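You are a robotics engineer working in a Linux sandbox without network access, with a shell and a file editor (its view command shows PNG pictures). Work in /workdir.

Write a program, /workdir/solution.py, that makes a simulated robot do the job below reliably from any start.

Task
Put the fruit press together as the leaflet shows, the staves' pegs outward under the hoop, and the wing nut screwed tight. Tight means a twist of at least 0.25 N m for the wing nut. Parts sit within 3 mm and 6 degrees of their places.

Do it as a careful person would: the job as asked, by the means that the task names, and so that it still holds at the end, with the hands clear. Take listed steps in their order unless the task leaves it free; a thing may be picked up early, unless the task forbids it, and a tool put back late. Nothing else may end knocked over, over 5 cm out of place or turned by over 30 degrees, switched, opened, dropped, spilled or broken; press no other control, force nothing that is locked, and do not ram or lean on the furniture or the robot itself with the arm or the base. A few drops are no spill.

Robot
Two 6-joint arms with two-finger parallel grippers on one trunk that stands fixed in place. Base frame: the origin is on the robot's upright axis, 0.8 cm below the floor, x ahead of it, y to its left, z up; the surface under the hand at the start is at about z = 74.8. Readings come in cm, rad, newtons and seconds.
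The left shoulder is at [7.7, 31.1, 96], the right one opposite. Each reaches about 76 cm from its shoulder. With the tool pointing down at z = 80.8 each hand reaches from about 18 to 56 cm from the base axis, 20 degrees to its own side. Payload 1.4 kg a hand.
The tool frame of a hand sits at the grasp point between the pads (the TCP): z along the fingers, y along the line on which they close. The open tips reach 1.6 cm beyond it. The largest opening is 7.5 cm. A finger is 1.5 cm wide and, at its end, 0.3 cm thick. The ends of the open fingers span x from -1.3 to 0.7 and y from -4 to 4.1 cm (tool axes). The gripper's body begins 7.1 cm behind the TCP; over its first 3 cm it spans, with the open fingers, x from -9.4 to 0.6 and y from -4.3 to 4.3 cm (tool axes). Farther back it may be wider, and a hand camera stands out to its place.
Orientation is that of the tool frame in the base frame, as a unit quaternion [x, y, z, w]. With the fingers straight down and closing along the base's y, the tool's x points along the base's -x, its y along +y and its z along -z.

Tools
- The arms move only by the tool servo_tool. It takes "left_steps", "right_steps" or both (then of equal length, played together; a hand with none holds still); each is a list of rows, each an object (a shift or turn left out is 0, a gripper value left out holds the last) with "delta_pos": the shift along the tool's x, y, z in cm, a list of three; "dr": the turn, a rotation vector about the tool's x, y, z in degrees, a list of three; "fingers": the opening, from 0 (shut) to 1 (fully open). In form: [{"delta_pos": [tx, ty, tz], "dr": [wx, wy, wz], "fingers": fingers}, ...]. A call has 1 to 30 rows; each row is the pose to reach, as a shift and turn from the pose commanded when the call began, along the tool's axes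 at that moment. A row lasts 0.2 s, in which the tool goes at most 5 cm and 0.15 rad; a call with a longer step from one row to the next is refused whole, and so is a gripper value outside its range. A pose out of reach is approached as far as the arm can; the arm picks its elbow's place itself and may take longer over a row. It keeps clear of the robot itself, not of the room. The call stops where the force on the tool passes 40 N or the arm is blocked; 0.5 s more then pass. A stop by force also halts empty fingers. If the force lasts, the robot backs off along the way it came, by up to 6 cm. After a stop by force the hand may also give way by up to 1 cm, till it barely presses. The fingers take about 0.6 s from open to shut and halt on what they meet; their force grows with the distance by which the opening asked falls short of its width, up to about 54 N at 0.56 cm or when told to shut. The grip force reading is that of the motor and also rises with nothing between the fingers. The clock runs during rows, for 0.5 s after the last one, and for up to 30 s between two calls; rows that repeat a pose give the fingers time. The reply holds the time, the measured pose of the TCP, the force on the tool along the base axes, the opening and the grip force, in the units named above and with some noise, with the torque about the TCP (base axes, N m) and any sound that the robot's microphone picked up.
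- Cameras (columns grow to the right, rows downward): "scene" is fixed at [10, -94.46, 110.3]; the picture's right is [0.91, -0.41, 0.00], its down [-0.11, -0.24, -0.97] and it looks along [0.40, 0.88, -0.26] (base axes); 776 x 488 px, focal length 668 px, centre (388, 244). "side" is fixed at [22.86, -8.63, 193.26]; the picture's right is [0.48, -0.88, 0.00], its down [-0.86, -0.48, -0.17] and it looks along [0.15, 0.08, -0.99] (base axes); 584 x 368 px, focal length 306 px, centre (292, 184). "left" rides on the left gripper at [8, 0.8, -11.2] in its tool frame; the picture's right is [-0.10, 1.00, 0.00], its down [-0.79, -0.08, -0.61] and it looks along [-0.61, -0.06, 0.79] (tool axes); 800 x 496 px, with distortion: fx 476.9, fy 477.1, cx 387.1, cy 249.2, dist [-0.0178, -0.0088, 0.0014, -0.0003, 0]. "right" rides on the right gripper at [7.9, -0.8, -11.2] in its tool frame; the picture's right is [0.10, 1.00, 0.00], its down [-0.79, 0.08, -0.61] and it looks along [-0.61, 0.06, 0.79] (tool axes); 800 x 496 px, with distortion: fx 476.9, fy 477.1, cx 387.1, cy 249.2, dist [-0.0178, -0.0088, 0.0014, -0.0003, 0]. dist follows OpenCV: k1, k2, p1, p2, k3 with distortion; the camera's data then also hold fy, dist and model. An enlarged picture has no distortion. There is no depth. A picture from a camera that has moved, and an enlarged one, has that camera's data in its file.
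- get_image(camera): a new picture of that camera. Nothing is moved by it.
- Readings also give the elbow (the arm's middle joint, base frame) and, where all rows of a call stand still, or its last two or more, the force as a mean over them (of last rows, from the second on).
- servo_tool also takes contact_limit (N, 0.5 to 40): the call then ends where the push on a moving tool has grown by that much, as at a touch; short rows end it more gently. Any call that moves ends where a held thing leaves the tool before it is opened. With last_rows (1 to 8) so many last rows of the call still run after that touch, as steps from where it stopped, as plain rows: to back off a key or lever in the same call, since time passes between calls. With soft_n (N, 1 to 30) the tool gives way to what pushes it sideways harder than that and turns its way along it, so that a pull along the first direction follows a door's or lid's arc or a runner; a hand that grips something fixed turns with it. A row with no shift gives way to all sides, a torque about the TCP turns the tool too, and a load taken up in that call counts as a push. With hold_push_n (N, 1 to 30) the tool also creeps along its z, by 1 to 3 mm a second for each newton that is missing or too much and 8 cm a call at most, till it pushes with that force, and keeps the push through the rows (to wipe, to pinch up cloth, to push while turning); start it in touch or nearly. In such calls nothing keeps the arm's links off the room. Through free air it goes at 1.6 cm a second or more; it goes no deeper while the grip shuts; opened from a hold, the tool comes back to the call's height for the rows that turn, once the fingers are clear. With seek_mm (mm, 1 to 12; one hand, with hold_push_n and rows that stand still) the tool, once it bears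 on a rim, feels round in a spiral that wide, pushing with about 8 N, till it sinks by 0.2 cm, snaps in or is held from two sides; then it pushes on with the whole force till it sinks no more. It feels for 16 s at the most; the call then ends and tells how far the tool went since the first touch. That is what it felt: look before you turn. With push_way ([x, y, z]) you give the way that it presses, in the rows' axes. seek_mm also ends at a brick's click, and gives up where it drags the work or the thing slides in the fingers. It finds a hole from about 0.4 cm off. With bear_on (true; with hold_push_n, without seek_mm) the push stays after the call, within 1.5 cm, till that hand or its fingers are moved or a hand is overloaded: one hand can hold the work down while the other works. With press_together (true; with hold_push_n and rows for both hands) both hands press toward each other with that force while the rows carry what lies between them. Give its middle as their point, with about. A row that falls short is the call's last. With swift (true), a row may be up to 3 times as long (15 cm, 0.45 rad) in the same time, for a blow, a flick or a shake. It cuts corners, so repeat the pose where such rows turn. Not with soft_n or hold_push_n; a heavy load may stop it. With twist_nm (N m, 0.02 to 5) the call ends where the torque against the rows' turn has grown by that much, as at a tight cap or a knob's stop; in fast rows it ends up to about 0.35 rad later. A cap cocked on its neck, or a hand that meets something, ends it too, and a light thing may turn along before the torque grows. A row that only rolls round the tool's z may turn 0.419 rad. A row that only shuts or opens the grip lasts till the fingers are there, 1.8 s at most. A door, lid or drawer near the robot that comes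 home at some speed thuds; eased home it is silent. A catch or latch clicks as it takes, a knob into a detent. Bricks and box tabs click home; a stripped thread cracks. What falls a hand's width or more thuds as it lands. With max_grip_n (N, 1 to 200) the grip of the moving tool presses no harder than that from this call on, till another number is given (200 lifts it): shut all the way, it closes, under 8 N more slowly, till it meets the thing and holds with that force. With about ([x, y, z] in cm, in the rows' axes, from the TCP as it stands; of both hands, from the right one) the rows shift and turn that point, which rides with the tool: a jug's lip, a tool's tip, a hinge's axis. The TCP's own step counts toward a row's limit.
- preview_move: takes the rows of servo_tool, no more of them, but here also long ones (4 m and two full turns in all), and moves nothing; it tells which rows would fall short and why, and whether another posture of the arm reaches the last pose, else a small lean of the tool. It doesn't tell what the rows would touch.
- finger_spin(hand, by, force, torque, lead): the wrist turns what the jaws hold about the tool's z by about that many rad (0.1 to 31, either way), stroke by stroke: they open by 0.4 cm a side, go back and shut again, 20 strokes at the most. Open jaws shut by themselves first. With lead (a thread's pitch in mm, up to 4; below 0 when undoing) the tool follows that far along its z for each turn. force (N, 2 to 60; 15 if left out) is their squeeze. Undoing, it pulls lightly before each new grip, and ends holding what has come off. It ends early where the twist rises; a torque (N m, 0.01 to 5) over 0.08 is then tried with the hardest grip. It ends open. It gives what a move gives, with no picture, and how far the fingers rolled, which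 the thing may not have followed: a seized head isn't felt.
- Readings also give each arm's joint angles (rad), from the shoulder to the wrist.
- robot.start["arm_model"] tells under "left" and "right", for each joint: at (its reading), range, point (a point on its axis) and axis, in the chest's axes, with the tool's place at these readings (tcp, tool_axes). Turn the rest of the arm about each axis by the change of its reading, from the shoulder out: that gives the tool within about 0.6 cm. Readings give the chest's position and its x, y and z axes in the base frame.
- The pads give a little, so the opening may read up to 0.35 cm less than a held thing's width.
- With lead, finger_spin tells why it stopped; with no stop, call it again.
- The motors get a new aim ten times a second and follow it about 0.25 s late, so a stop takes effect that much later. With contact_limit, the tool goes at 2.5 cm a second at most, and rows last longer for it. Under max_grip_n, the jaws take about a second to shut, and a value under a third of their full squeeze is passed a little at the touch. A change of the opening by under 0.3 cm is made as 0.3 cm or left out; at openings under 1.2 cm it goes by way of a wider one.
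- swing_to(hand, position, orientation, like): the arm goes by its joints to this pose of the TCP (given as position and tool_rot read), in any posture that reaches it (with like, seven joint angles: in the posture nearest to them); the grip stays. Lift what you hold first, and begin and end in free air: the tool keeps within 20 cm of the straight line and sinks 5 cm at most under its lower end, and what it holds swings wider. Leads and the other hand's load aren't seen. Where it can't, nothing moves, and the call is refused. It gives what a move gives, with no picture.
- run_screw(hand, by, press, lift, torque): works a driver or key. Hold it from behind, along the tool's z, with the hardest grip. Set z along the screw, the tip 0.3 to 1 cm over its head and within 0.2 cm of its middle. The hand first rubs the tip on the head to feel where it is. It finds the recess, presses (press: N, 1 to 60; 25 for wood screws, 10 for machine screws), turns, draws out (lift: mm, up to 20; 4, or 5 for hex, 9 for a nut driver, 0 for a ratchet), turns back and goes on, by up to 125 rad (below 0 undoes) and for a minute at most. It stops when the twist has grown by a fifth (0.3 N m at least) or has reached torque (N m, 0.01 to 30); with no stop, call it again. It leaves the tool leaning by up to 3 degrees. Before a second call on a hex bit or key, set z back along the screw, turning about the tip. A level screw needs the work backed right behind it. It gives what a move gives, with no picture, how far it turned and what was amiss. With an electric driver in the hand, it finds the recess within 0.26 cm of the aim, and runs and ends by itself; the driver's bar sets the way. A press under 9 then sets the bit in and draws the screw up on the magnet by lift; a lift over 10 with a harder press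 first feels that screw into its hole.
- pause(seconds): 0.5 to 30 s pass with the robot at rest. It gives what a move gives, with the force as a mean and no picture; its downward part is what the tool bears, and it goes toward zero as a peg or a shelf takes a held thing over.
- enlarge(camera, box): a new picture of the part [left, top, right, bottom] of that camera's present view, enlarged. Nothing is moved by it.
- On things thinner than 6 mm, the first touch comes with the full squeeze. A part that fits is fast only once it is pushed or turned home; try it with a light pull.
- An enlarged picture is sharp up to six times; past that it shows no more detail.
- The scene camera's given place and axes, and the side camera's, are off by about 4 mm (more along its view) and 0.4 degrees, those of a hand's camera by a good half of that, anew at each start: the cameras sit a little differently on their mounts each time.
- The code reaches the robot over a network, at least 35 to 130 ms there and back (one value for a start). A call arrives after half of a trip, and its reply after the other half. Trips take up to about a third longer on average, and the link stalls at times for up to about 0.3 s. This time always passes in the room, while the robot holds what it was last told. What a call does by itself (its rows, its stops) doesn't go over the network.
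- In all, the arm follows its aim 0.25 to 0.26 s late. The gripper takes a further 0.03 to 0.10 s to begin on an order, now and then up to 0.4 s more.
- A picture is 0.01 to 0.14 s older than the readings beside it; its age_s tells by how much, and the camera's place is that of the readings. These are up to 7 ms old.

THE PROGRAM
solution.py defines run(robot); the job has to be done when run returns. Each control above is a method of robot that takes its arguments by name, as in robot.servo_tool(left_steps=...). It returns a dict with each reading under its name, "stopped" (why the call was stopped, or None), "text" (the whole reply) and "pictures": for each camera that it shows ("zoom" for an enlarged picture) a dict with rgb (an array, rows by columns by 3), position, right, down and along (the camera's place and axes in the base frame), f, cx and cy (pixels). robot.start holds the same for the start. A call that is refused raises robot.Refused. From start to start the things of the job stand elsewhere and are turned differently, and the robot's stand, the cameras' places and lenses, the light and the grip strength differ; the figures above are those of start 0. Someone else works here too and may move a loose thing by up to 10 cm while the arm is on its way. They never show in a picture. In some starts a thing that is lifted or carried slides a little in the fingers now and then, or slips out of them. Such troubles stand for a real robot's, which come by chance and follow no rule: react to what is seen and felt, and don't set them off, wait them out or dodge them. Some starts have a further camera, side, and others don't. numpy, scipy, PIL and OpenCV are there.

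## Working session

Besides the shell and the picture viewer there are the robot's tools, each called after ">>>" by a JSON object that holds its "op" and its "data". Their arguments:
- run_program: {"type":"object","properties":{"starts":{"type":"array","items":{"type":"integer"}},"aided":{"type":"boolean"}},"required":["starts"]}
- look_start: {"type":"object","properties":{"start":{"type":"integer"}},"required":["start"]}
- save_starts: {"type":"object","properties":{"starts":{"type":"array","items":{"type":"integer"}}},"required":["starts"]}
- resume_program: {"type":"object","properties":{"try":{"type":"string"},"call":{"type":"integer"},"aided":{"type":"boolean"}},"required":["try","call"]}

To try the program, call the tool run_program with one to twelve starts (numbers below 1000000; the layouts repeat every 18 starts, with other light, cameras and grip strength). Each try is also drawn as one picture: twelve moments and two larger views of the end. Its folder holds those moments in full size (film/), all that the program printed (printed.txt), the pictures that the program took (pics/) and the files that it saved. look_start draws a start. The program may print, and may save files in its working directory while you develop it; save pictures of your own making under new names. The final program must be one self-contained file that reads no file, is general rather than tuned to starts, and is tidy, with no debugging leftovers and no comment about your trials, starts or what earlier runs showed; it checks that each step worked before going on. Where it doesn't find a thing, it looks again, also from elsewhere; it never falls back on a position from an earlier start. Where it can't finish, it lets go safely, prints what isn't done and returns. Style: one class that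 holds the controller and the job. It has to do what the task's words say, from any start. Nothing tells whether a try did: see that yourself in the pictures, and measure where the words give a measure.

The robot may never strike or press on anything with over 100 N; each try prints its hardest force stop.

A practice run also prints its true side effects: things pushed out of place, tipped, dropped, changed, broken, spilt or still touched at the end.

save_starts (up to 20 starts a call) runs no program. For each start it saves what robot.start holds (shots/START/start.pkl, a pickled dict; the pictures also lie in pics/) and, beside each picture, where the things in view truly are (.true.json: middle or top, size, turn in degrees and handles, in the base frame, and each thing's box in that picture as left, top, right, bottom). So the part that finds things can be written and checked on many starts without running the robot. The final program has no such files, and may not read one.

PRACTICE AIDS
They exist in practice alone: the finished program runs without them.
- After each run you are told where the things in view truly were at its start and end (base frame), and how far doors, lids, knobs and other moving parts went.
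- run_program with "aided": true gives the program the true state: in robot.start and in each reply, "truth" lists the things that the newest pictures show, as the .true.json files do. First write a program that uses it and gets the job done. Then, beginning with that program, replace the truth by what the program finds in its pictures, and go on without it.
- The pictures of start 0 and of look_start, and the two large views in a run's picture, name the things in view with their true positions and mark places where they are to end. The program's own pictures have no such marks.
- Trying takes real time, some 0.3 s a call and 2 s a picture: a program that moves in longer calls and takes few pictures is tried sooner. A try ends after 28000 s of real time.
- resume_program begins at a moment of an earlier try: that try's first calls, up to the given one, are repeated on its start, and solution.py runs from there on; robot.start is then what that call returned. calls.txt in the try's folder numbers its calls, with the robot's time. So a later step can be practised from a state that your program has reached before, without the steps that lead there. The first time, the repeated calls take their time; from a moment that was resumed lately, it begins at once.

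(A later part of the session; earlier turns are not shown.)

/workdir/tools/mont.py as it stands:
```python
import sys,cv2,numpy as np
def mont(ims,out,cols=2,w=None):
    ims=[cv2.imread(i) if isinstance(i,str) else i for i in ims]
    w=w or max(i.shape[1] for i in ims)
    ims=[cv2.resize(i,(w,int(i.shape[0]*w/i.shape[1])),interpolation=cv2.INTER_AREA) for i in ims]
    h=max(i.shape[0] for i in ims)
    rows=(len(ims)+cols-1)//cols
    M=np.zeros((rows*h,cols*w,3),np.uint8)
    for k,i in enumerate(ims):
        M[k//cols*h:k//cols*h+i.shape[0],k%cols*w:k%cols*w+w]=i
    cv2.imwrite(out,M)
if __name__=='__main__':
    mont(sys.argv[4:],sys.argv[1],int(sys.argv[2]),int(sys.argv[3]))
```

>>> {"op": "run_program", "data": {"starts": [327,328,329,330,331,332,333,334,335,336,337,338]}}

```text
start 327: the program ran to its end; ended at 1639 s after 1003 calls; force stops 0; side effects: none; picture: runs/077_start327/film.png
truly, at the start (base frame, cm): press pan middle [47.8, 4.8, 81.1], turned -92.0 degrees; oak stave middle [59.7, 52.4, 78.6], turned 10.0 degrees; oak stave middle [30.1, 53.8, 78.6], turned -41.0 degrees; oak stave middle [30.1, -3.5, 78.6], turned -10.0 degrees; oak stave middle [29.5, 10.5, 78.6], turned -139.0 degrees; oak stave middle [41.8, 44.5, 79.0], turned -92.0 degrees; oak stave middle [39.4, 52.5, 78.6], turned 94.0 degrees; oak stave middle [67.7, 4.9, 78.6], turned -100.0 degrees; oak stave middle [28.2, 23.6, 78.6], turned 161.0 degrees; steel hoop middle [59.9, 33.8, 74.4], turned -32.0 degrees; half plate middle [41.8, -14.1, 75.4], turned 51.0 degrees; beech block middle [52.5, -34.4, 75.6], turned 170.0 degrees; half plate middle [35.3, -37.3, 75.4], turned 48.0 degrees; beech block middle [54.8, -10.6, 75.6], turned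 166.0 degrees; drilled block middle [64.4, -23.9, 75.4], turned 14.0 degrees; iron disc middle [66.5, -13.1, 74.2], turned -132.0 degrees
truly, at the end (base frame, cm): press pan middle [38.2, 10.7, 81.1], turned -58.0 degrees; oak stave middle [33.1, 12.8, 81.6], turned -103.0 degrees; oak stave middle [40.7, 17.6, 81.6], turned 167.0 degrees; oak stave middle [34.0, 8.1, 81.6], turned -58.0 degrees; oak stave middle [45.4, 10.0, 81.6], turned 77.0 degrees; oak stave middle [44.6, 14.8, 81.6], turned 122.0 degrees; oak stave middle [37.9, 5.3, 81.6], turned -12.0 degrees; oak stave middle [35.8, 16.8, 81.6], turned -148.0 degrees; oak stave middle [42.5, 6.2, 81.6], turned 32.0 degrees; steel hoop middle [39.2, 11.5, 84.6], turned -58.0 degrees; half plate middle [37.0, 10.0, 78.4], turned 122.0 degrees; beech block middle [40.3, 9.7, 80.0], turned 122.0 degrees; half plate middle [41.4, 12.8, 78.4], turned -58.0 degrees; beech block middle [38.3, 13.0, 80.0], turned 122.0 degrees; drilled block middle [39.2, 11.3, 83.8], turned 122.0 degrees; iron disc middle [39.3, 11.5, 86.2], turned -52.0 degrees
The press is put together and tight.

start 328: the program ran to its end; ended at 1460 s after 936 calls; force stops 0; side effects: none; picture: runs/077_start328/film.png
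truly, at the start (base frame, cm): press pan middle [41.8, -4.9, 81.7], turned 95.0 degrees; oak stave middle [34.8, 41.6, 79.2], turned -97.0 degrees; oak stave middle [25.1, 29.7, 79.2], turned -154.0 degrees; oak stave middle [23.4, 14.6, 79.2], turned -34.0 degrees; oak stave middle [26.1, -11.1, 79.2], turned -28.0 degrees; oak stave middle [58.1, 14.3, 79.2], turned 161.0 degrees; oak stave middle [62.2, -4.1, 79.2], turned -56.0 degrees; oak stave middle [24.8, 1.7, 79.2], turned -80.0 degrees; oak stave middle [23.8, 20.4, 79.2], turned -83.0 degrees; steel hoop middle [50.9, 30.6, 75.0], turned 140.0 degrees; half plate middle [31.5, -34.8, 76.0], turned 106.0 degrees; beech block middle [60.2, -16.1, 76.2], turned -69.0 degrees; half plate middle [41.2, -52.5, 76.0], turned 121.0 degrees; beech block middle [36.7, -19.9, 76.2], turned -121.0 degrees; drilled block middle [47.4, -20.7, 76.0], turned 148.0 degrees; iron disc middle [25.3, -23.1, 74.8], turned -179.0 degrees
truly, at the end (base frame, cm): press pan middle [38.2, -8.0, 81.7], turned 79.0 degrees; oak stave middle [40.5, -13.1, 82.2], turned 34.0 degrees; oak stave middle [30.7, -6.6, 82.2], turned -101.0 degrees; oak stave middle [38.2, -1.6, 82.2], turned 170.0 degrees; oak stave middle [43.1, -9.0, 82.2], turned 79.0 degrees; oak stave middle [35.7, -14.0, 82.2], turned -11.0 degrees; oak stave middle [31.7, -11.3, 82.2], turned -56.0 degrees; oak stave middle [42.2, -4.3, 82.2], turned 125.0 degrees; oak stave middle [33.5, -2.6, 82.2], turned -147.0 degrees; steel hoop middle [37.0, -7.9, 85.2], turned 78.0 degrees; half plate middle [34.4, -7.2, 79.0], turned 79.0 degrees; beech block middle [36.6, -9.5, 80.6], turned -101.0 degrees; half plate middle [39.5, -8.2, 79.0], turned -101.0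 degrees; beech block middle [37.3, -5.8, 80.6], turned -101.0 degrees; drilled block middle [36.9, -7.7, 84.4], turned -101.0 degrees; iron disc middle [36.9, -7.7, 86.8], turned -179.0 degrees
The press is put together and tight.

start 329: the program ran to its end; ended at 1445 s after 942 calls; force stops 0; side effects: none; picture: runs/077_start329/film.png
truly, at the start (base frame, cm): press pan middle [47.2, -8.0, 81.0], turned -82.0 degrees; oak stave middle [29.2, 40.3, 78.5], turned -7.0 degrees; oak stave middle [30.3, 0.0, 78.5], turned -64.0 degrees; oak stave middle [28.2, 6.2, 78.5], turned -90.0 degrees; oak stave middle [23.3, 30.6, 78.5], turned 121.0 degrees; oak stave middle [51.8, 35.3, 78.5], turned 21.0 degrees; oak stave middle [24.3, 13.4, 78.5], turned 151.0 degrees; oak stave middle [53.8, 5.8, 78.5], turned 21.0 degrees; oak stave middle [31.4, -16.6, 78.5], turned -81.0 degrees; steel hoop middle [53.5, 20.4, 74.3], turned -95.0 degrees; half plate middle [37.5, -28.7, 75.3], turned 64.0 degrees; beech block middle [48.9, -37.5, 75.5], turned -25.0 degrees; half plate middle [33.9, -42.0, 75.3], turned 73.0 degrees; beech block middle [42.7, -53.7, 75.5], turned 27.0 degrees; drilled block middle [53.6, -24.2, 75.3], turned -6.0 degrees; iron disc middle [64.0, -25.9, 74.1], turned -103.0 degrees
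truly, at the end (base frame, cm): press pan middle [37.6, -3.7, 81.0], turned -60.0 degrees; oak stave middle [32.6, -1.4, 81.5], turned -106.0 degrees; oak stave middle [37.1, -9.1, 81.5], turned -15.0 degrees; oak stave middle [40.4, 3.0, 81.5], turned 165.0 degrees; oak stave middle [35.5, 2.5, 81.5], turned -150.0 degrees; oak stave middle [33.2, -6.2, 81.5], turned -60.0 degrees; oak stave middle [44.8, -4.7, 81.5], turned 75.0 degrees; oak stave middle [41.8, -8.4, 81.5], turned 30.0 degrees; oak stave middle [44.2, 0.1, 81.5], turned 120.0 degrees; steel hoop middle [38.6, -3.0, 84.5], turned -60.0 degrees; half plate middle [40.8, -1.7, 78.3], turned -60.0 degrees; beech block middle [37.8, -1.3, 79.9], turned -60.0 degrees; half plate middle [36.6, -4.2, 78.3], turned 120.0 degrees; beech block middle [39.7, -4.6, 79.9], turned 120.0 degrees; drilled block middle [38.6, -3.0, 83.7], turned 120.0 degrees; iron disc middle [38.7, -3.0, 86.1], turned -7.0 degrees
The press is put together and tight.

start 330: the program ran to its end; ended at 1339 s after 864 calls; force stops 0; side effects: none; picture: runs/077_start330/film.png
truly, at the start (base frame, cm): press pan middle [35.0, -1.5, 82.4], turned -17.0 degrees; oak stave middle [24.1, 22.1, 79.9], turned 81.0 degrees; oak stave middle [38.3, 46.0, 79.9], turned -40.0 degrees; oak stave middle [57.5, 4.0, 79.9], turned -78.0 degrees; oak stave middle [27.3, 32.5, 79.9], turned -51.0 degrees; oak stave middle [53.6, 20.1, 79.9], turned 132.0 degrees; oak stave middle [52.1, 11.2, 79.9], turned 118.0 degrees; oak stave middle [60.0, 14.9, 79.9], turned 46.0 degrees; oak stave middle [45.8, 18.7, 79.9], turned -130.0 degrees; steel hoop middle [56.6, 37.8, 75.7], turned -99.0 degrees; half plate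 middle [56.1, -7.0, 76.7], turned 39.0 degrees; beech block middle [31.7, -19.3, 76.9], turned 59.0 degrees; half plate middle [33.5, -35.5, 76.7], turned -61.0 degrees; beech block middle [51.3, -17.9, 76.9], turned -130.0 degrees; drilled block middle [47.0, -42.5, 76.7], turned -33.0 degrees; iron disc middle [60.3, -18.8, 75.5], turned 169.0 degrees
truly, at the end (base frame, cm): press pan middle [33.7, 1.1, 82.4], turned -7.0 degrees; oak stave middle [38.8, 6.2, 82.9], turned 127.0 degrees; oak stave middle [28.9, -1.5, 82.9], turned -52.0 degrees; oak stave middle [30.0, 7.4, 82.9], turned -142.0 degrees; oak stave middle [33.1, -3.8, 82.9], turned -7.0 degrees; oak stave middle [40.1, 1.6, 82.9], turned 84.0 degrees; oak stave middle [34.6, 8.7, 82.9], turned 172.0 degrees; oak stave middle [27.6, 3.2, 82.9], turned -97.0 degrees; oak stave middle [37.7, -2.5, 82.9], turned 39.0 degrees; steel hoop middle [33.8, 2.4, 85.8], turned -7.0 degrees; half plate middle [33.6, -0.1, 79.7], turned 173.0 degrees; beech block middle [32.0, 2.5, 81.3], turned 173.0 degrees; half plate middle [34.2, 4.9, 79.7], turned -7.0 degrees; beech block middle [35.7, 2.2, 81.3], turned 173.0 degrees; drilled block middle [33.9, 2.4, 85.1], turned -8.0 degrees; iron disc middle [33.8, 2.5, 87.5], turned 147.0 degrees
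The press is put together and tight.

start 331: the program ran to its end; ended at 1273 s after 813 calls; force stops 0; side effects: none; picture: runs/077_start331/film.png
truly, at the start (base frame, cm): press pan middle [43.7, -7.4, 82.2], turned 9.0 degrees; oak stave middle [26.5, 31.0, 79.7], turned -37.0 degrees; oak stave middle [39.8, 8.7, 79.7], turned 50.0 degrees; oak stave middle [28.3, -2.6, 79.7], turned 89.0 degrees; oak stave middle [51.2, 8.3, 79.7], turned 17.0 degrees; oak stave middle [25.7, 12.1, 79.7], turned -179.0 degrees; oak stave middle [62.5, -5.1, 79.7], turned 29.0 degrees; oak stave middle [44.3, 46.0, 79.7], turned 58.0 degrees; oak stave middle [61.3, 1.5, 79.7], turned 77.0 degrees; steel hoop middle [58.7, 28.0, 75.5], turned -3.0 degrees; half plate middle [41.9, -31.7, 76.5], turned 93.0 degrees; beech block middle [33.6, -38.1, 76.7], turned -88.0 degrees; half plate middle [34.4, -50.0, 76.5], turned 116.0 degrees; beech block middle [49.2, -50.6, 76.7], turned 23.0 degrees; drilled block middle [50.2, -37.1, 76.5], turned 105.0 degrees; iron disc middle [60.7, -35.5, 75.3], turned -138.0 degrees
truly, at the end (base frame, cm): press pan middle [39.6, -7.9, 82.2], turned 5.0 degrees; oak stave middle [33.2, -7.1, 82.7], turned -85.0 degrees; oak stave middle [45.8, -6.0, 82.7], turned 96.0 degrees; oak stave middle [43.6, -1.9, 82.7], turned 140.0 degrees; oak stave middle [34.7, -2.6, 82.7], turned -130.0 degrees; oak stave middle [39.0, -0.3, 82.7], turned -175.0 degrees; oak stave middle [44.4, -10.6, 82.7], turned 50.0 degrees; oak stave middle [35.5, -11.4, 82.7], turned -40.0 degrees; oak stave middle [40.0, -12.9, 82.7], turned 5.0 degrees; steel hoop middle [39.5, -6.6, 85.7], turned 5.0 degrees; half plate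 middle [39.8, -9.2, 79.5], turned -175.0 degrees; beech block middle [41.5, -6.5, 81.1], turned 5.0 degrees; half plate middle [39.4, -4.0, 79.5], turned 5.0 degrees; beech block middle [37.6, -6.8, 81.1], turned -175.0 degrees; drilled block middle [39.5, -6.7, 84.9], turned -175.0 degrees; iron disc middle [39.5, -6.6, 87.3], turned -120.0 degrees
The press is put together and tight.

start 332: the program ran to its end; ended at 1362 s after 865 calls; force stops 0; side effects: none; picture: runs/077_start332/film.png
truly, at the start (base frame, cm): press pan middle [46.3, 0.9, 81.6], turned -87.0 degrees; oak stave middle [56.7, 16.9, 79.1], turned -84.0 degrees; oak stave middle [66.1, 25.1, 79.1], turned -40.0 degrees; oak stave middle [28.9, 29.1, 79.1], turned 109.0 degrees; oak stave middle [30.8, 8.3, 79.1], turned 173.0 degrees; oak stave middle [47.4, 15.9, 79.1], turned -40.0 degrees; oak stave middle [72.1, 31.0, 79.1], turned -96.0 degrees; oak stave middle [34.1, 51.1, 79.1], turned 154.0 degrees; oak stave middle [38.8, 17.7, 79.1], turned 163.0 degrees; steel hoop middle [49.3, 37.2, 74.9], turned 110.0 degrees; half plate middle [28.1, -2.2, 75.9], turned 131.0 degrees; beech block middle [39.6, -18.9, 76.1], turned 168.0 degrees; half plate middle [38.3, -34.8, 75.9], turned -87.0 degrees; beech block middle [61.6, -2.4, 76.1], turned 2.0 degrees; drilled block middle [52.9, -18.3, 75.9], turned -71.0 degrees; iron disc middle [58.4, -37.6, 74.7], turned 8.0 degrees
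truly, at the end (base frame, cm): press pan middle [37.8, -3.6, 81.6], turned -109.0 degrees; oak stave middle [37.0, -9.9, 82.1], turned -19.0 degrees; oak stave middle [41.8, -9.6, 82.1], turned 26.0 degrees; oak stave middle [33.4, -6.7, 82.1], turned -63.0 degrees; oak stave middle [44.7, -1.2, 82.1], turned 116.0 degrees; oak stave middle [44.9, -6.1, 82.1], turned 71.0 degrees; oak stave middle [33.1, -2.0, 82.1], turned -108.0 degrees; oak stave middle [36.2, 1.7, 82.1], turned -154.0 degrees; oak stave middle [41.1, 2.0, 82.1], turned 161.0 degrees; steel hoop middle [39.1, -3.8, 85.1], turned -110.0 degrees; half plate middle [36.6, -3.1, 78.9], turned 71.0 degrees; beech block middle [39.6, -2.1, 80.5], turned 71.0 degrees; half plate middle [41.4, -4.7, 78.9], turned -109.0 degrees; beech block middle [38.4, -5.8, 80.5], turned 71.0 degrees; drilled block middle [39.0, -4.0, 84.3], turned 71.0 degrees; iron disc middle [38.9, -4.1, 86.7], turned -163.0 degrees
The press is put together and tight.

start 333: the program ran to its end; ended at 1311 s after 876 calls; force stops 0; side effects: none; picture: runs/077_start333/film.png
truly, at the start (base frame, cm): press pan middle [47.6, -7.5, 80.6], turned -82.0 degrees; oak stave middle [27.6, 2.1, 78.1], turned 81.0 degrees; oak stave middle [56.0, 7.6, 78.1], turned -1.0 degrees; oak stave middle [57.5, 18.6, 78.1], turned 90.0 degrees; oak stave middle [47.9, 15.2, 78.1], turned 88.0 degrees; oak stave middle [40.2, 43.4, 78.1], turned -146.0 degrees; oak stave middle [25.0, 36.6, 78.1], turned -161.0 degrees; oak stave middle [26.7, 8.5, 78.1], turned 37.0 degrees; oak stave middle [41.0, 37.8, 78.1], turned -36.0 degrees; steel hoop middle [54.0, 33.9, 73.9], turned 101.0 degrees; half plate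 middle [31.4, -28.4, 74.9], turned 107.0 degrees; beech block middle [40.1, -30.7, 75.1], turned 170.0 degrees; half plate middle [43.3, -50.5, 74.9], turned -45.0 degrees; beech block middle [29.1, -10.6, 75.1], turned -161.0 degrees; drilled block middle [51.4, -24.3, 74.9], turned 180.0 degrees; iron disc middle [56.9, -33.3, 73.7], turned 15.0 degrees
truly, at the end (base frame, cm): press pan middle [35.7, -7.3, 80.6], turned -100.0 degrees; oak stave middle [43.1, -8.6, 81.1], turned 80.0 degrees; oak stave middle [35.9, -13.8, 81.1], turned -10.0 degrees; oak stave middle [33.3, -2.5, 81.1], turned -146.0 degrees; oak stave middle [30.8, -6.5, 81.1], turned -100.0 degrees; oak stave middle [38.0, -1.4, 81.1], turned 170.0 degrees; oak stave middle [40.6, -12.7, 81.1], turned 35.0 degrees; oak stave middle [42.1, -4.0, 81.1], turned 126.0 degrees; oak stave middle [31.8, -11.3, 81.1], turned -54.0 degrees; steel hoop middle [36.9, -7.6, 84.0], turned 80.0 degrees; half plate middle [34.5, -7.2, 77.9], turned 80.0 degrees; beech block middle [36.6, -9.5, 79.5], turned 80.0 degrees; half plate middle [39.5, -8.0, 77.9], turned -100.0 degrees; beech block middle [37.4, -5.7, 79.5], turned 80.0 degrees; drilled block middle [37.0, -7.5, 83.3], turned -99.0 degrees; iron disc middle [37.0, -7.5, 85.7], turned 103.0 degrees
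The press is put together and tight.

start 334: the program ran to its end; ended at 1461 s after 928 calls; force stops 0; side effects: none; picture: runs/077_start334/film.png
truly, at the start (base frame, cm): press pan middle [34.2, -2.6, 80.7], turned -177.0 degrees; oak stave middle [28.2, 44.9, 78.2], turned 176.0 degrees; oak stave middle [45.2, 44.3, 78.2], turned 105.0 degrees; oak stave middle [47.4, 5.9, 78.2], turned -52.0 degrees; oak stave middle [24.1, 24.8, 78.2], turned 8.0 degrees; oak stave middle [37.5, 49.9, 78.2], turned 98.0 degrees; oak stave middle [60.1, 7.3, 78.2], turned -53.0 degrees; oak stave middle [25.1, 37.5, 78.2], turned 72.0 degrees; oak stave middle [21.2, 30.1, 78.2], turned -128.0 degrees; steel hoop middle [50.9, 22.8, 74.0], turned -102.0 degrees; half plate middle [33.8, -28.8, 75.0], turned -33.0 degrees; beech block middle [54.9, -15.3, 75.2], turned -20.0 degrees; half plate middle [33.6, -42.5, 75.0], turned -40.0 degrees; beech block middle [54.5, -5.8, 75.2], turned -53.0 degrees; drilled block middle [41.0, -18.4, 75.0], turned 19.0 degrees; iron disc middle [52.6, -30.8, 73.8], turned -91.0 degrees
truly, at the end (base frame, cm): press pan middle [34.2, -2.6, 80.7], turned -177.0 degrees; oak stave middle [40.6, -3.5, 81.2], turned 93.0 degrees; oak stave middle [38.5, 0.9, 81.2], turned 138.0 degrees; oak stave middle [34.7, -10.1, 81.2], turned 4.0 degrees; oak stave middle [39.0, -8.1, 81.2], turned 48.0 degrees; oak stave middle [28.1, -4.2, 81.2], turned -86.0 degrees; oak stave middle [29.6, 0.3, 81.2], turned -131.0 degrees; oak stave middle [30.1, -8.6, 81.2], turned -42.0 degrees; oak stave middle [33.9, 2.4, 81.2], turned -177.0 degrees; steel hoop middle [34.4, -3.8, 84.2], turned -177.0 degrees; half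 plate middle [34.3, -1.4, 78.0], turned 3.0 degrees; beech block middle [36.4, -3.7, 79.6], turned 3.0 degrees; half plate middle [34.6, -6.4, 78.0], turned -177.0 degrees; beech block middle [32.5, -4.0, 79.6], turned 3.0 degrees; drilled block middle [34.4, -4.0, 83.4], turned 3.0 degrees; iron disc middle [34.2, -3.9, 85.8], turned -74.0 degrees
The press is put together and tight.

start 335: the program ran to its end; ended at 1494 s after 973 calls; force stops 0; side effects: none; picture: runs/077_start335/film.png
truly, at the start (base frame, cm): press pan middle [47.1, -8.6, 80.6], turned -11.0 degrees; oak stave middle [28.4, 40.1, 78.1], turned 54.0 degrees; oak stave middle [67.3, 4.6, 78.1], turned -93.0 degrees; oak stave middle [31.0, 7.0, 78.1], turned -38.0 degrees; oak stave middle [49.6, 46.0, 78.1], turned -85.0 degrees; oak stave middle [44.0, 42.9, 78.1], turned 109.0 degrees; oak stave middle [27.6, 33.0, 78.1], turned -44.0 degrees; oak stave middle [36.6, 49.0, 78.1], turned 166.0 degrees; oak stave middle [62.4, 0.6, 78.1], turned 122.0 degrees; steel hoop middle [57.3, 26.5, 73.9], turned -179.0 degrees; half plate middle [45.2, -32.2, 74.9], turned 3.0 degrees; beech block middle [70.4, -9.4, 75.1], turned 153.0 degrees; half plate middle [34.1, -36.0, 74.9], turned 91.0 degrees; beech block middle [43.8, -54.6, 75.1], turned -100.0 degrees; drilled block middle [72.6, -25.5, 74.9], turned 89.0 degrees; iron disc middle [66.3, -44.9, 73.7], turned -149.0 degrees
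truly, at the end (base frame, cm): press pan middle [36.8, -7.1, 80.6], turned -14.0 degrees; oak stave middle [31.7, -9.1, 81.1], turned -60.0 degrees; oak stave middle [31.1, -4.3, 81.1], turned -103.0 degrees; oak stave middle [38.7, 0.2, 81.1], turned 166.0 degrees; oak stave middle [43.3, -7.4, 81.1], turned 75.0 degrees; oak stave middle [34.0, -0.5, 81.1], turned -149.0 degrees; oak stave middle [35.6, -12.0, 81.1], turned -15.0 degrees; oak stave middle [42.6, -2.7, 81.1], turned 120.0 degrees; oak stave middle [40.4, -11.3, 81.1], turned 30.0 degrees; steel hoop middle [37.2, -5.9, 84.0], turned 165.0 degrees; half plate middle [37.8, -3.3, 77.9], turned -14.0 degrees; beech block middle [35.3, -5.3, 79.5], turned 166.0 degrees; half plate middle [36.6, -8.3, 77.9], turned 166.0 degrees; beech block middle [39.0, -6.3, 79.5], turned -14.0 degrees; drilled block middle [37.2, -5.8, 83.3], turned -14.0 degrees; iron disc middle [37.2, -5.8, 85.7], turned -146.0 degrees
The press is put together and tight.

start 336: the program ran to its end; ended at 1256 s after 819 calls; force stops 0; side effects: none; picture: runs/077_start336/film.png
truly, at the start (base frame, cm): press pan middle [38.9, -9.4, 81.9], turned -2.0 degrees; oak stave middle [26.5, 21.7, 79.4], turned 148.0 degrees; oak stave middle [40.3, 41.8, 79.4], turned -52.0 degrees; oak stave middle [54.7, 35.9, 79.4], turned 131.0 degrees; oak stave middle [47.5, 5.4, 79.4], turned 162.0 degrees; oak stave middle [25.8, 7.3, 79.4], turned 69.0 degrees; oak stave middle [31.9, 40.1, 79.4], turned 104.0 degrees; oak stave middle [56.2, 3.6, 79.4], turned 129.0 degrees; oak stave middle [65.5, 0.3, 79.4], turned -5.0 degrees; steel hoop middle [55.2, 17.2, 75.2], turned 5.0 degrees; half plate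 middle [31.5, -30.8, 76.2], turned 56.0 degrees; beech block middle [48.6, -46.9, 76.4], turned 2.0 degrees; half plate middle [40.6, -50.0, 76.2], turned -85.0 degrees; beech block middle [35.1, -40.3, 76.4], turned 70.0 degrees; drilled block middle [47.2, -30.0, 76.2], turned 86.0 degrees; iron disc middle [56.6, -54.7, 75.0], turned 67.0 degrees
truly, at the end (base frame, cm): press pan middle [38.9, -9.4, 81.9], turned -2.0 degrees; oak stave middle [45.2, -8.4, 82.4], turned 89.0 degrees; oak stave middle [34.3, -12.4, 82.4], turned -47.0 degrees; oak stave middle [38.7, -14.4, 82.4], turned -2.0 degrees; oak stave middle [39.2, -1.8, 82.4], turned 177.0 degrees; oak stave middle [43.5, -3.9, 82.4], turned 133.0 degrees; oak stave middle [43.2, -12.7, 82.4], turned 43.0 degrees; oak stave middle [34.7, -3.5, 82.4], turned -137.0 degrees; oak stave middle [32.6, -7.9, 82.4], turned -93.0 degrees; steel hoop middle [38.8, -8.1, 85.3], turned -2.0 degrees; half plate middle [39.0, -10.6, 79.2], turned 178.0 degrees; beech block middle [37.2, -8.0, 80.8], turned 178.0 degrees; half plate middle [39.2, -5.7, 79.2], turned -2.0 degrees; beech block middle [41.0, -8.2, 80.8], turned 178.0 degrees; drilled block middle [39.0, -8.1, 84.6], turned -2.0 degrees; iron disc middle [39.0, -8.2, 87.0], turned 93.0 degrees
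The press is put together and tight.

start 337: the program ran to its end; ended at 1534 s after 980 calls; force stops 0; side effects: none; picture: runs/077_start337/film.png
truly, at the start (base frame, cm): press pan middle [49.5, 9.2, 82.3], turned -87.0 degrees; oak stave middle [28.6, 31.6, 79.8], turned 177.0 degrees; oak stave middle [46.5, 31.4, 79.8], turned -55.0 degrees; oak stave middle [39.3, 22.6, 79.8], turned -85.0 degrees; oak stave middle [34.4, 9.6, 79.8], turned 28.0 degrees; oak stave middle [56.4, 25.2, 79.8], turned -92.0 degrees; oak stave middle [49.9, 22.9, 79.8], turned -53.0 degrees; oak stave middle [45.3, 48.5, 79.8], turned 75.0 degrees; oak stave middle [27.4, 37.3, 79.8], turned -70.0 degrees; steel hoop middle [64.5, 42.9, 75.6], turned 52.0 degrees; half plate middle [34.0, -1.2, 76.6], turned 77.0 degrees; beech block middle [67.1, -9.1, 76.8], turned -147.0 degrees; half plate middle [70.0, -31.3, 76.6], turned -42.0 degrees; beech block middle [37.7, -13.7, 76.8], turned 58.0 degrees; drilled block middle [39.0, -29.4, 76.6], turned -79.0 degrees; iron disc middle [46.5, -17.9, 75.4], turned 5.0 degrees
truly, at the end (base frame, cm): press pan middle [37.5, 8.7, 82.3], turned -90.0 degrees; oak stave middle [45.1, 8.7, 82.8], turned 90.0 degrees; oak stave middle [34.4, 4.3, 82.8], turned -45.0 degrees; oak stave middle [38.8, 15.0, 82.8], turned -180.0 degrees; oak stave middle [38.9, 2.5, 82.8], turned 1.0 degrees; oak stave middle [34.3, 13.3, 82.8], turned -135.0 degrees; oak stave middle [43.3, 4.3, 82.8], turned 45.0 degrees; oak stave middle [32.5, 8.7, 82.8], turned -90.0 degrees; oak stave middle [43.3, 13.2, 82.8], turned 135.0 degrees; steel hoop middle [38.7, 8.8, 85.7], turned -90.0 degrees; half plate middle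 [36.4, 8.7, 79.6], turned 90.0 degrees; beech block middle [38.9, 10.7, 81.2], turned -89.0 degrees; half plate middle [41.4, 8.7, 79.6], turned -90.0 degrees; beech block middle [38.9, 6.6, 81.2], turned 90.0 degrees; drilled block middle [38.9, 8.8, 85.0], turned 90.0 degrees; iron disc middle [38.9, 8.7, 87.4], turned 51.0 degrees
The press is put together and tight.

start 338: the program ran to its end; ended at 1867 s after 1164 calls; force stops 0; side effects: none; picture: runs/077_start338/film.png
truly, at the start (base frame, cm): press pan middle [42.1, 5.0, 80.5], turned 100.0 degrees; oak stave middle [33.4, 49.0, 78.0], turned 178.0 degrees; oak stave middle [40.3, 19.3, 78.0], turned 51.0 degrees; oak stave middle [39.3, 51.0, 78.0], turned 63.0 degrees; oak stave middle [24.7, 18.8, 78.0], turned -25.0 degrees; oak stave middle [22.9, 39.0, 78.0], turned -89.0 degrees; oak stave middle [35.6, 36.0, 78.4], turned -83.0 degrees; oak stave middle [58.1, 7.2, 78.0], turned -8.0 degrees; oak stave middle [27.4, 48.6, 78.0], turned -166.0 degrees; steel hoop middle [50.2, 37.3, 73.8], turned 95.0 degrees; half plate middle [34.0, -19.0, 74.9], turned 95.0 degrees; beech block middle [59.2, -24.4, 75.0], turned -12.0 degrees; half plate middle [48.7, -28.7, 74.9], turned -31.0 degrees; beech block middle [55.8, -38.1, 75.0], turned -113.0 degrees; drilled block middle [45.2, -41.4, 74.8], turned 29.0 degrees; iron disc middle [59.6, -12.1, 73.6], turned -99.0 degrees
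truly, at the end (base frame, cm): press pan middle [38.2, 3.7, 80.5], turned 101.0 degrees; oak stave middle [40.5, 8.6, 81.0], turned 145.0 degrees; oak stave middle [31.8, 6.9, 81.0], turned -124.0 degrees; oak stave middle [38.1, -2.7, 81.0], turned 11.0 degrees; oak stave middle [42.1, -0.1, 81.0], turned 56.0 degrees; oak stave middle [33.4, -1.8, 81.0], turned -34.0 degrees; oak stave middle [35.8, 9.6, 81.0], turned -169.0 degrees; oak stave middle [30.8, 2.2, 81.0], turned -79.0 degrees; oak stave middle [43.1, 4.6, 81.0], turned 100.0 degrees; steel hoop middle [37.0, 3.4, 84.0], turned 101.0 degrees; half plate middle [34.5, 3.1, 77.8], turned 101.0 degrees; beech block middle [36.7, 5.6, 79.4], turned 99.0 degrees; half plate middle [39.4, 4.0, 77.8], turned -79.0 degrees; beech block middle [37.2, 1.6, 79.4], turned -81.0 degrees; drilled block middle [36.9, 3.5, 83.2], turned 97.0 degrees; iron disc middle [37.0, 3.4, 85.6], turned -53.0 degrees
The press is put together and tight.
```

```bash
cd /workdir; cat tools/chk.py | head -40; python3 tools/chk.py <<'EOF'
327 38.2 10.7 81.1 -58 33.1 12.8 81.6 -103 40.7 17.6 81.6 167 34.0 8.1 81.6 -58 45.4 10.0 81.6 77 44.6 14.8 81.6 122 37.9 5.3 81.6 -12 35.8 16.8 81.6 -148 42.5 6.2 81.6 32 39.2 11.5 84.6 -58 37.0 10.0 78.4 122 40.3 9.7 80.0 122 41.4 12.8 78.4 -58 38.3 13.0 80.0 122 39.2 11.3 83.8 122 39.3 11.5 86.2 -52
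328 38.2 -8.0 81.7 79 40.5 -13.1 82.2 34 30.7 -6.6 82.2 -101 38.2 -1.6 82.2 170 43.1 -9.0 82.2 79 35.7 -14.0 82.2 -11 31.7 -11.3 82.2 -56 42.2 -4.3 82.2 125 33.5 -2.6 82.2 -147 37.0 -7.9 85.2 78 34.4 -7.2 79.0 79 36.6 -9.5 80.6 -101 39.5 -8.2 79.0 -101 37.3 -5.8 80.6 -101 36.9 -7.7 84.4 -101 36.9 -7.7 86.8 -179
329 37.6 -3.7 81.0 -60 32.6 -1.4 81.5 -106 37.1 -9.1 81.5 -15 40.4 3.0 81.5 165 35.5 2.5 81.5 -150 33.2 -6.2 81.5 -60 44.8 -4.7 81.5 75 41.8 -8.4 81.5 30 44.2 0.1 81.5 120 38.6 -3.0 84.5 -60 40.8 -1.7 78.3 -60 37.8 -1.3 79.9 -60 36.6 -4.2 78.3 120 39.7 -4.6 79.9 120 38.6 -3.0 83.7 120 38.7 -3.0 86.1 -7
330 33.7 1.1 82.4 -7 38.8 6.2 82.9 127 28.9 -1.5 82.9 -52 30.0 7.4 82.9 -142 33.1 -3.8 82.9 -7 40.1 1.6 82.9 84 34.6 8.7 82.9 172 27.6 3.2 82.9 -97 37.7 -2.5 82.9 39 33.8 2.4 85.8 -7 33.6 -0.1 79.7 173 32.0 2.5 81.3 173 34.2 4.9 79.7 -7 35.7 2.2 81.3 173 33.9 2.4 85.1 -8 33.8 2.5 87.5 147
331 39.6 -7.9 82.2 5 33.2 -7.1 82.7 -85 45.8 -6.0 82.7 96 43.6 -1.9 82.7 140 34.7 -2.6 82.7 -130 39.0 -0.3 82.7 -175 44.4 -10.6 82.7 50 35.5 -11.4 82.7 -40 40.0 -12.9 82.7 5 39.5 -6.6 85.7 5 39.8 -9.2 79.5 -175 41.5 -6.5 81.1 5 39.4 -4.0 79.5 5 37.6 -6.8 81.1 -175 39.5 -6.7 84.9 -175 39.5 -6.6 87.3 -120
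332 37.8 -3.6 81.6 -109 37.0 -9.9 82.1 -19 41.8 -9.6 82.1 26 33.4 -6.7 82.1 -63 44.7 -1.2 82.1 116 44.9 -6.1 82.1 71 33.1 -2.0 82.1 -108 36.2 1.7 82.1 -154 41.1 2.0 82.1 161 39.1 -3.8 85.1 -110 36.6 -3.1 78.9 71 39.6 -2.1 80.5 71 41.4 -4.7 78.9 -109 38.4 -5.8 80.5 71 39.0 -4.0 84.3 71 38.9 -4.1 86.7 -163
333 35.7 -7.3 80.6 -100 43.1 -8.6 81.1 80 35.9 -13.8 81.1 -10 33.3 -2.5 81.1 -146 30.8 -6.5 81.1 -100 38.0 -1.4 81.1 170 40.6 -12.7 81.1 35 42.1 -4.0 81.1 126 31.8 -11.3 81.1 -54 36.9 -7.6 84.0 80 34.5 -7.2 77.9 80 36.6 -9.5 79.5 80 39.5 -8.0 77.9 -100 37.4 -5.7 79.5 80 37.0 -7.5 83.3 -99 37.0 -7.5 85.7 103
334 34.2 -2.6 80.7 -177 40.6 -3.5 81.2 93 38.5 0.9 81.2 138 34.7 -10.1 81.2 4 39.0 -8.1 81.2 48 28.1 -4.2 81.2 -86 29.6 0.3 81.2 -131 30.1 -8.6 81.2 -42 33.9 2.4 81.2 -177 34.4 -3.8 84.2 -177 34.3 -1.4 78.0 3 36.4 -3.7 79.6 3 34.6 -6.4 78.0 -177 32.5 -4.0 79.6 3 34.4 -4.0 83.4 3 34.2 -3.9 85.8 -74
335 36.8 -7.1 80.6 -14 31.7 -9.1 81.1 -60 31.1 -4.3 81.1 -103 38.7 0.2 81.1 166 43.3 -7.4 81.1 75 34.0 -0.5 81.1 -149 35.6 -12.0 81.1 -15 42.6 -2.7 81.1 120 40.4 -11.3 81.1 30 37.2 -5.9 84.0 165 37.8 -3.3 77.9 -14 35.3 -5.3 79.5 166 36.6 -8.3 77.9 166 39.0 -6.3 79.5 -14 37.2 -5.8 83.3 -14 37.2 -5.8 85.7 -146
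336 38.9 -9.4 81.9 -2 45.2 -8.4 82.4 89 34.3 -12.4 82.4 -47 38.7 -14.4 82.4 -2 39.2 -1.8 82.4 177 43.5 -3.9 82.4 133 43.2 -12.7 82.4 43 34.7 -3.5 82.4 -137 32.6 -7.9 82.4 -93 38.8 -8.1 85.3 -2 39.0 -10.6 79.2 178 37.2 -8.0 80.8 178 39.2 -5.7 79.2 -2 41.0 -8.2 80.8 178 39.0 -8.1 84.6 -2 39.0 -8.2 87.0 93
337 37.5 8.7 82.3 -90 45.1 8.7 82.8 90 34.4 4.3 82.8 -45 38.8 15.0 82.8 -180 38.9 2.5 82.8 1 34.3 13.3 82.8 -135 43.3 4.3 82.8 45 32.5 8.7 82.8 -90 43.3 13.2 82.8 135 38.7 8.8 85.7 -90 36.4 8.7 79.6 90 38.9 10.7 81.2 -89 41.4 8.7 79.6 -90 38.9 6.6 81.2 90 38.9 8.8 85.0 90 38.9 8.7 87.4 51
338 38.2 3.7 80.5 101 40.5 8.6 81.0 145 31.8 6.9 81.0 -124 38.1 -2.7 81.0 11 42.1 -0.1 81.0 56 33.4 -1.8 81.0 -34 35.8 9.6 81.0 -169 30.8 2.2 81.0 -79 43.1 4.6 81.0 100 37.0 3.4 84.0 101 34.5 3.1 77.8 101 36.7 5.6 79.4 99 39.4 4.0 77.8 -79 37.2 1.6 79.4 -81 36.9 3.5 83.2 97 37.0 3.4 85.6 -53
EOF
for s in 327 328 329 330 331 332 333 334 335 336 337 338; do ls runs/077_start$s/pics | sort -n | grep zoom.png | tail -1 | sed "s|^|runs/077_start$s/pics/|"; done > tmp/l.txt; python3 tools/mont.py tmp/m.jpg 4 480 $(cat tmp/l.txt)
```

```text
"""stdin: one line a start: id, then x y z turn for pan, 8 staves, hoop, plate, block, plate, block, drilled, disc"""
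import sys,numpy as np
for l in sys.stdin:
    if not l.strip(): continue
    w=l.split(); A=np.array(w[1:],float).reshape(-1,4); pan=A[0]
    t=np.radians(pan[3]+np.mean([(a[3]-pan[3]+22.5)%45-22.5 for a in A[:9]]))
    R=lambda t:np.array([[np.cos(t),-np.sin(t)],[np.sin(t),np.cos(t)]])
    ax=(pan[:2]+R(t)@(0,1.3)+2*A[1:9,:2].mean(0))/3
    def err(a,loc,z,n):
        k=round((a[3]-np.degrees(t))/(360/n)); d=a[3]-np.degrees(t)-k*360/n
        return min(np.hypot(np.linalg.norm(a[:2]-ax-R(t+k*2*np.pi/n)@(s*np.array(loc))),max(abs(a[2]-pan[2]-z)-.05,0)) for s in ((1,-1) if loc[0] else (1,))),abs(d)
    E=dict(stave=np.max([err(a,(0,-6.29),.5,8) for a in A[1:9]],0),hoop=err(A[9],(0,0),3.4,2),plate=np.max([err(A[k],(0,2.55),-2.7,2) for k in(10,12)],0),
        block=np.max([err(A[k],(1.9,0),-1.1,2) for k in(11,13)],0),drilled=err(A[14],(0,0),2.7,2),disc=(err(A[15],(0,0),5.1,2)[0],0))
    print(w[0],'  '.join('%s %.1fmm %.0f°'%(k,10*v[0],v[1]) for k,v in E.items()),'OK' if all(v[0]<.3 and v[1]<6 for v in E.values()) else 'FAIL')
327 stave 1.5mm 1°  hoop 1.1mm 0°  plate 1.3mm 0°  block 1.2mm 0°  drilled 1.5mm 0°  disc 0.8mm 0° OK
328 stave 1.0mm 1°  hoop 1.3mm 1°  plate 1.2mm 0°  block 1.6mm 0°  drilled 1.0mm 0°  disc 1.0mm 0° OK
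329 stave 1.1mm 1°  hoop 1.2mm 0°  plate 1.5mm 0°  block 0.9mm 0°  drilled 1.1mm 0°  disc 0.4mm 0° OK
330 stave 0.8mm 1°  hoop 0.5mm 0°  plate 0.6mm 0°  block 1.4mm 0°  drilled 0.5mm 1°  disc 1.1mm 0° OK
331 stave 1.4mm 1°  hoop 0.5mm 0°  plate 1.3mm 0°  block 1.2mm 0°  drilled 1.0mm 0°  disc 0.1mm 0° OK
332 stave 1.2mm 1°  hoop 2.1mm 1°  plate 1.2mm 0°  block 1.0mm 0°  drilled 0.3mm 0°  disc 1.7mm 0° OK
333 stave 1.1mm 1°  hoop 0.7mm 0°  plate 0.8mm 0°  block 1.1mm 0°  drilled 0.8mm 1°  disc 0.8mm 0° OK
334 stave 0.9mm 1°  hoop 1.3mm 0°  plate 1.6mm 0°  block 2.1mm 0°  drilled 1.6mm 0°  disc 1.0mm 0° OK
335 stave 0.7mm 1°  hoop 0.5mm 1°  plate 1.0mm 0°  block 1.0mm 0°  drilled 0.8mm 0°  disc 0.8mm 0° OK
336 stave 0.8mm 1°  hoop 1.3mm 0°  plate 2.2mm 0°  block 1.7mm 0°  drilled 0.7mm 0°  disc 1.1mm 0° OK
337 stave 1.4mm 1°  hoop 1.3mm 0°  plate 1.4mm 0°  block 2.5mm 1°  drilled 1.1mm 0°  disc 0.9mm 0° OK
338 stave 0.9mm 1°  hoop 0.8mm 0°  plate 1.6mm 0°  block 3.3mm 2°  drilled 0.8mm 4°  disc 0.7mm 0° FAIL
```

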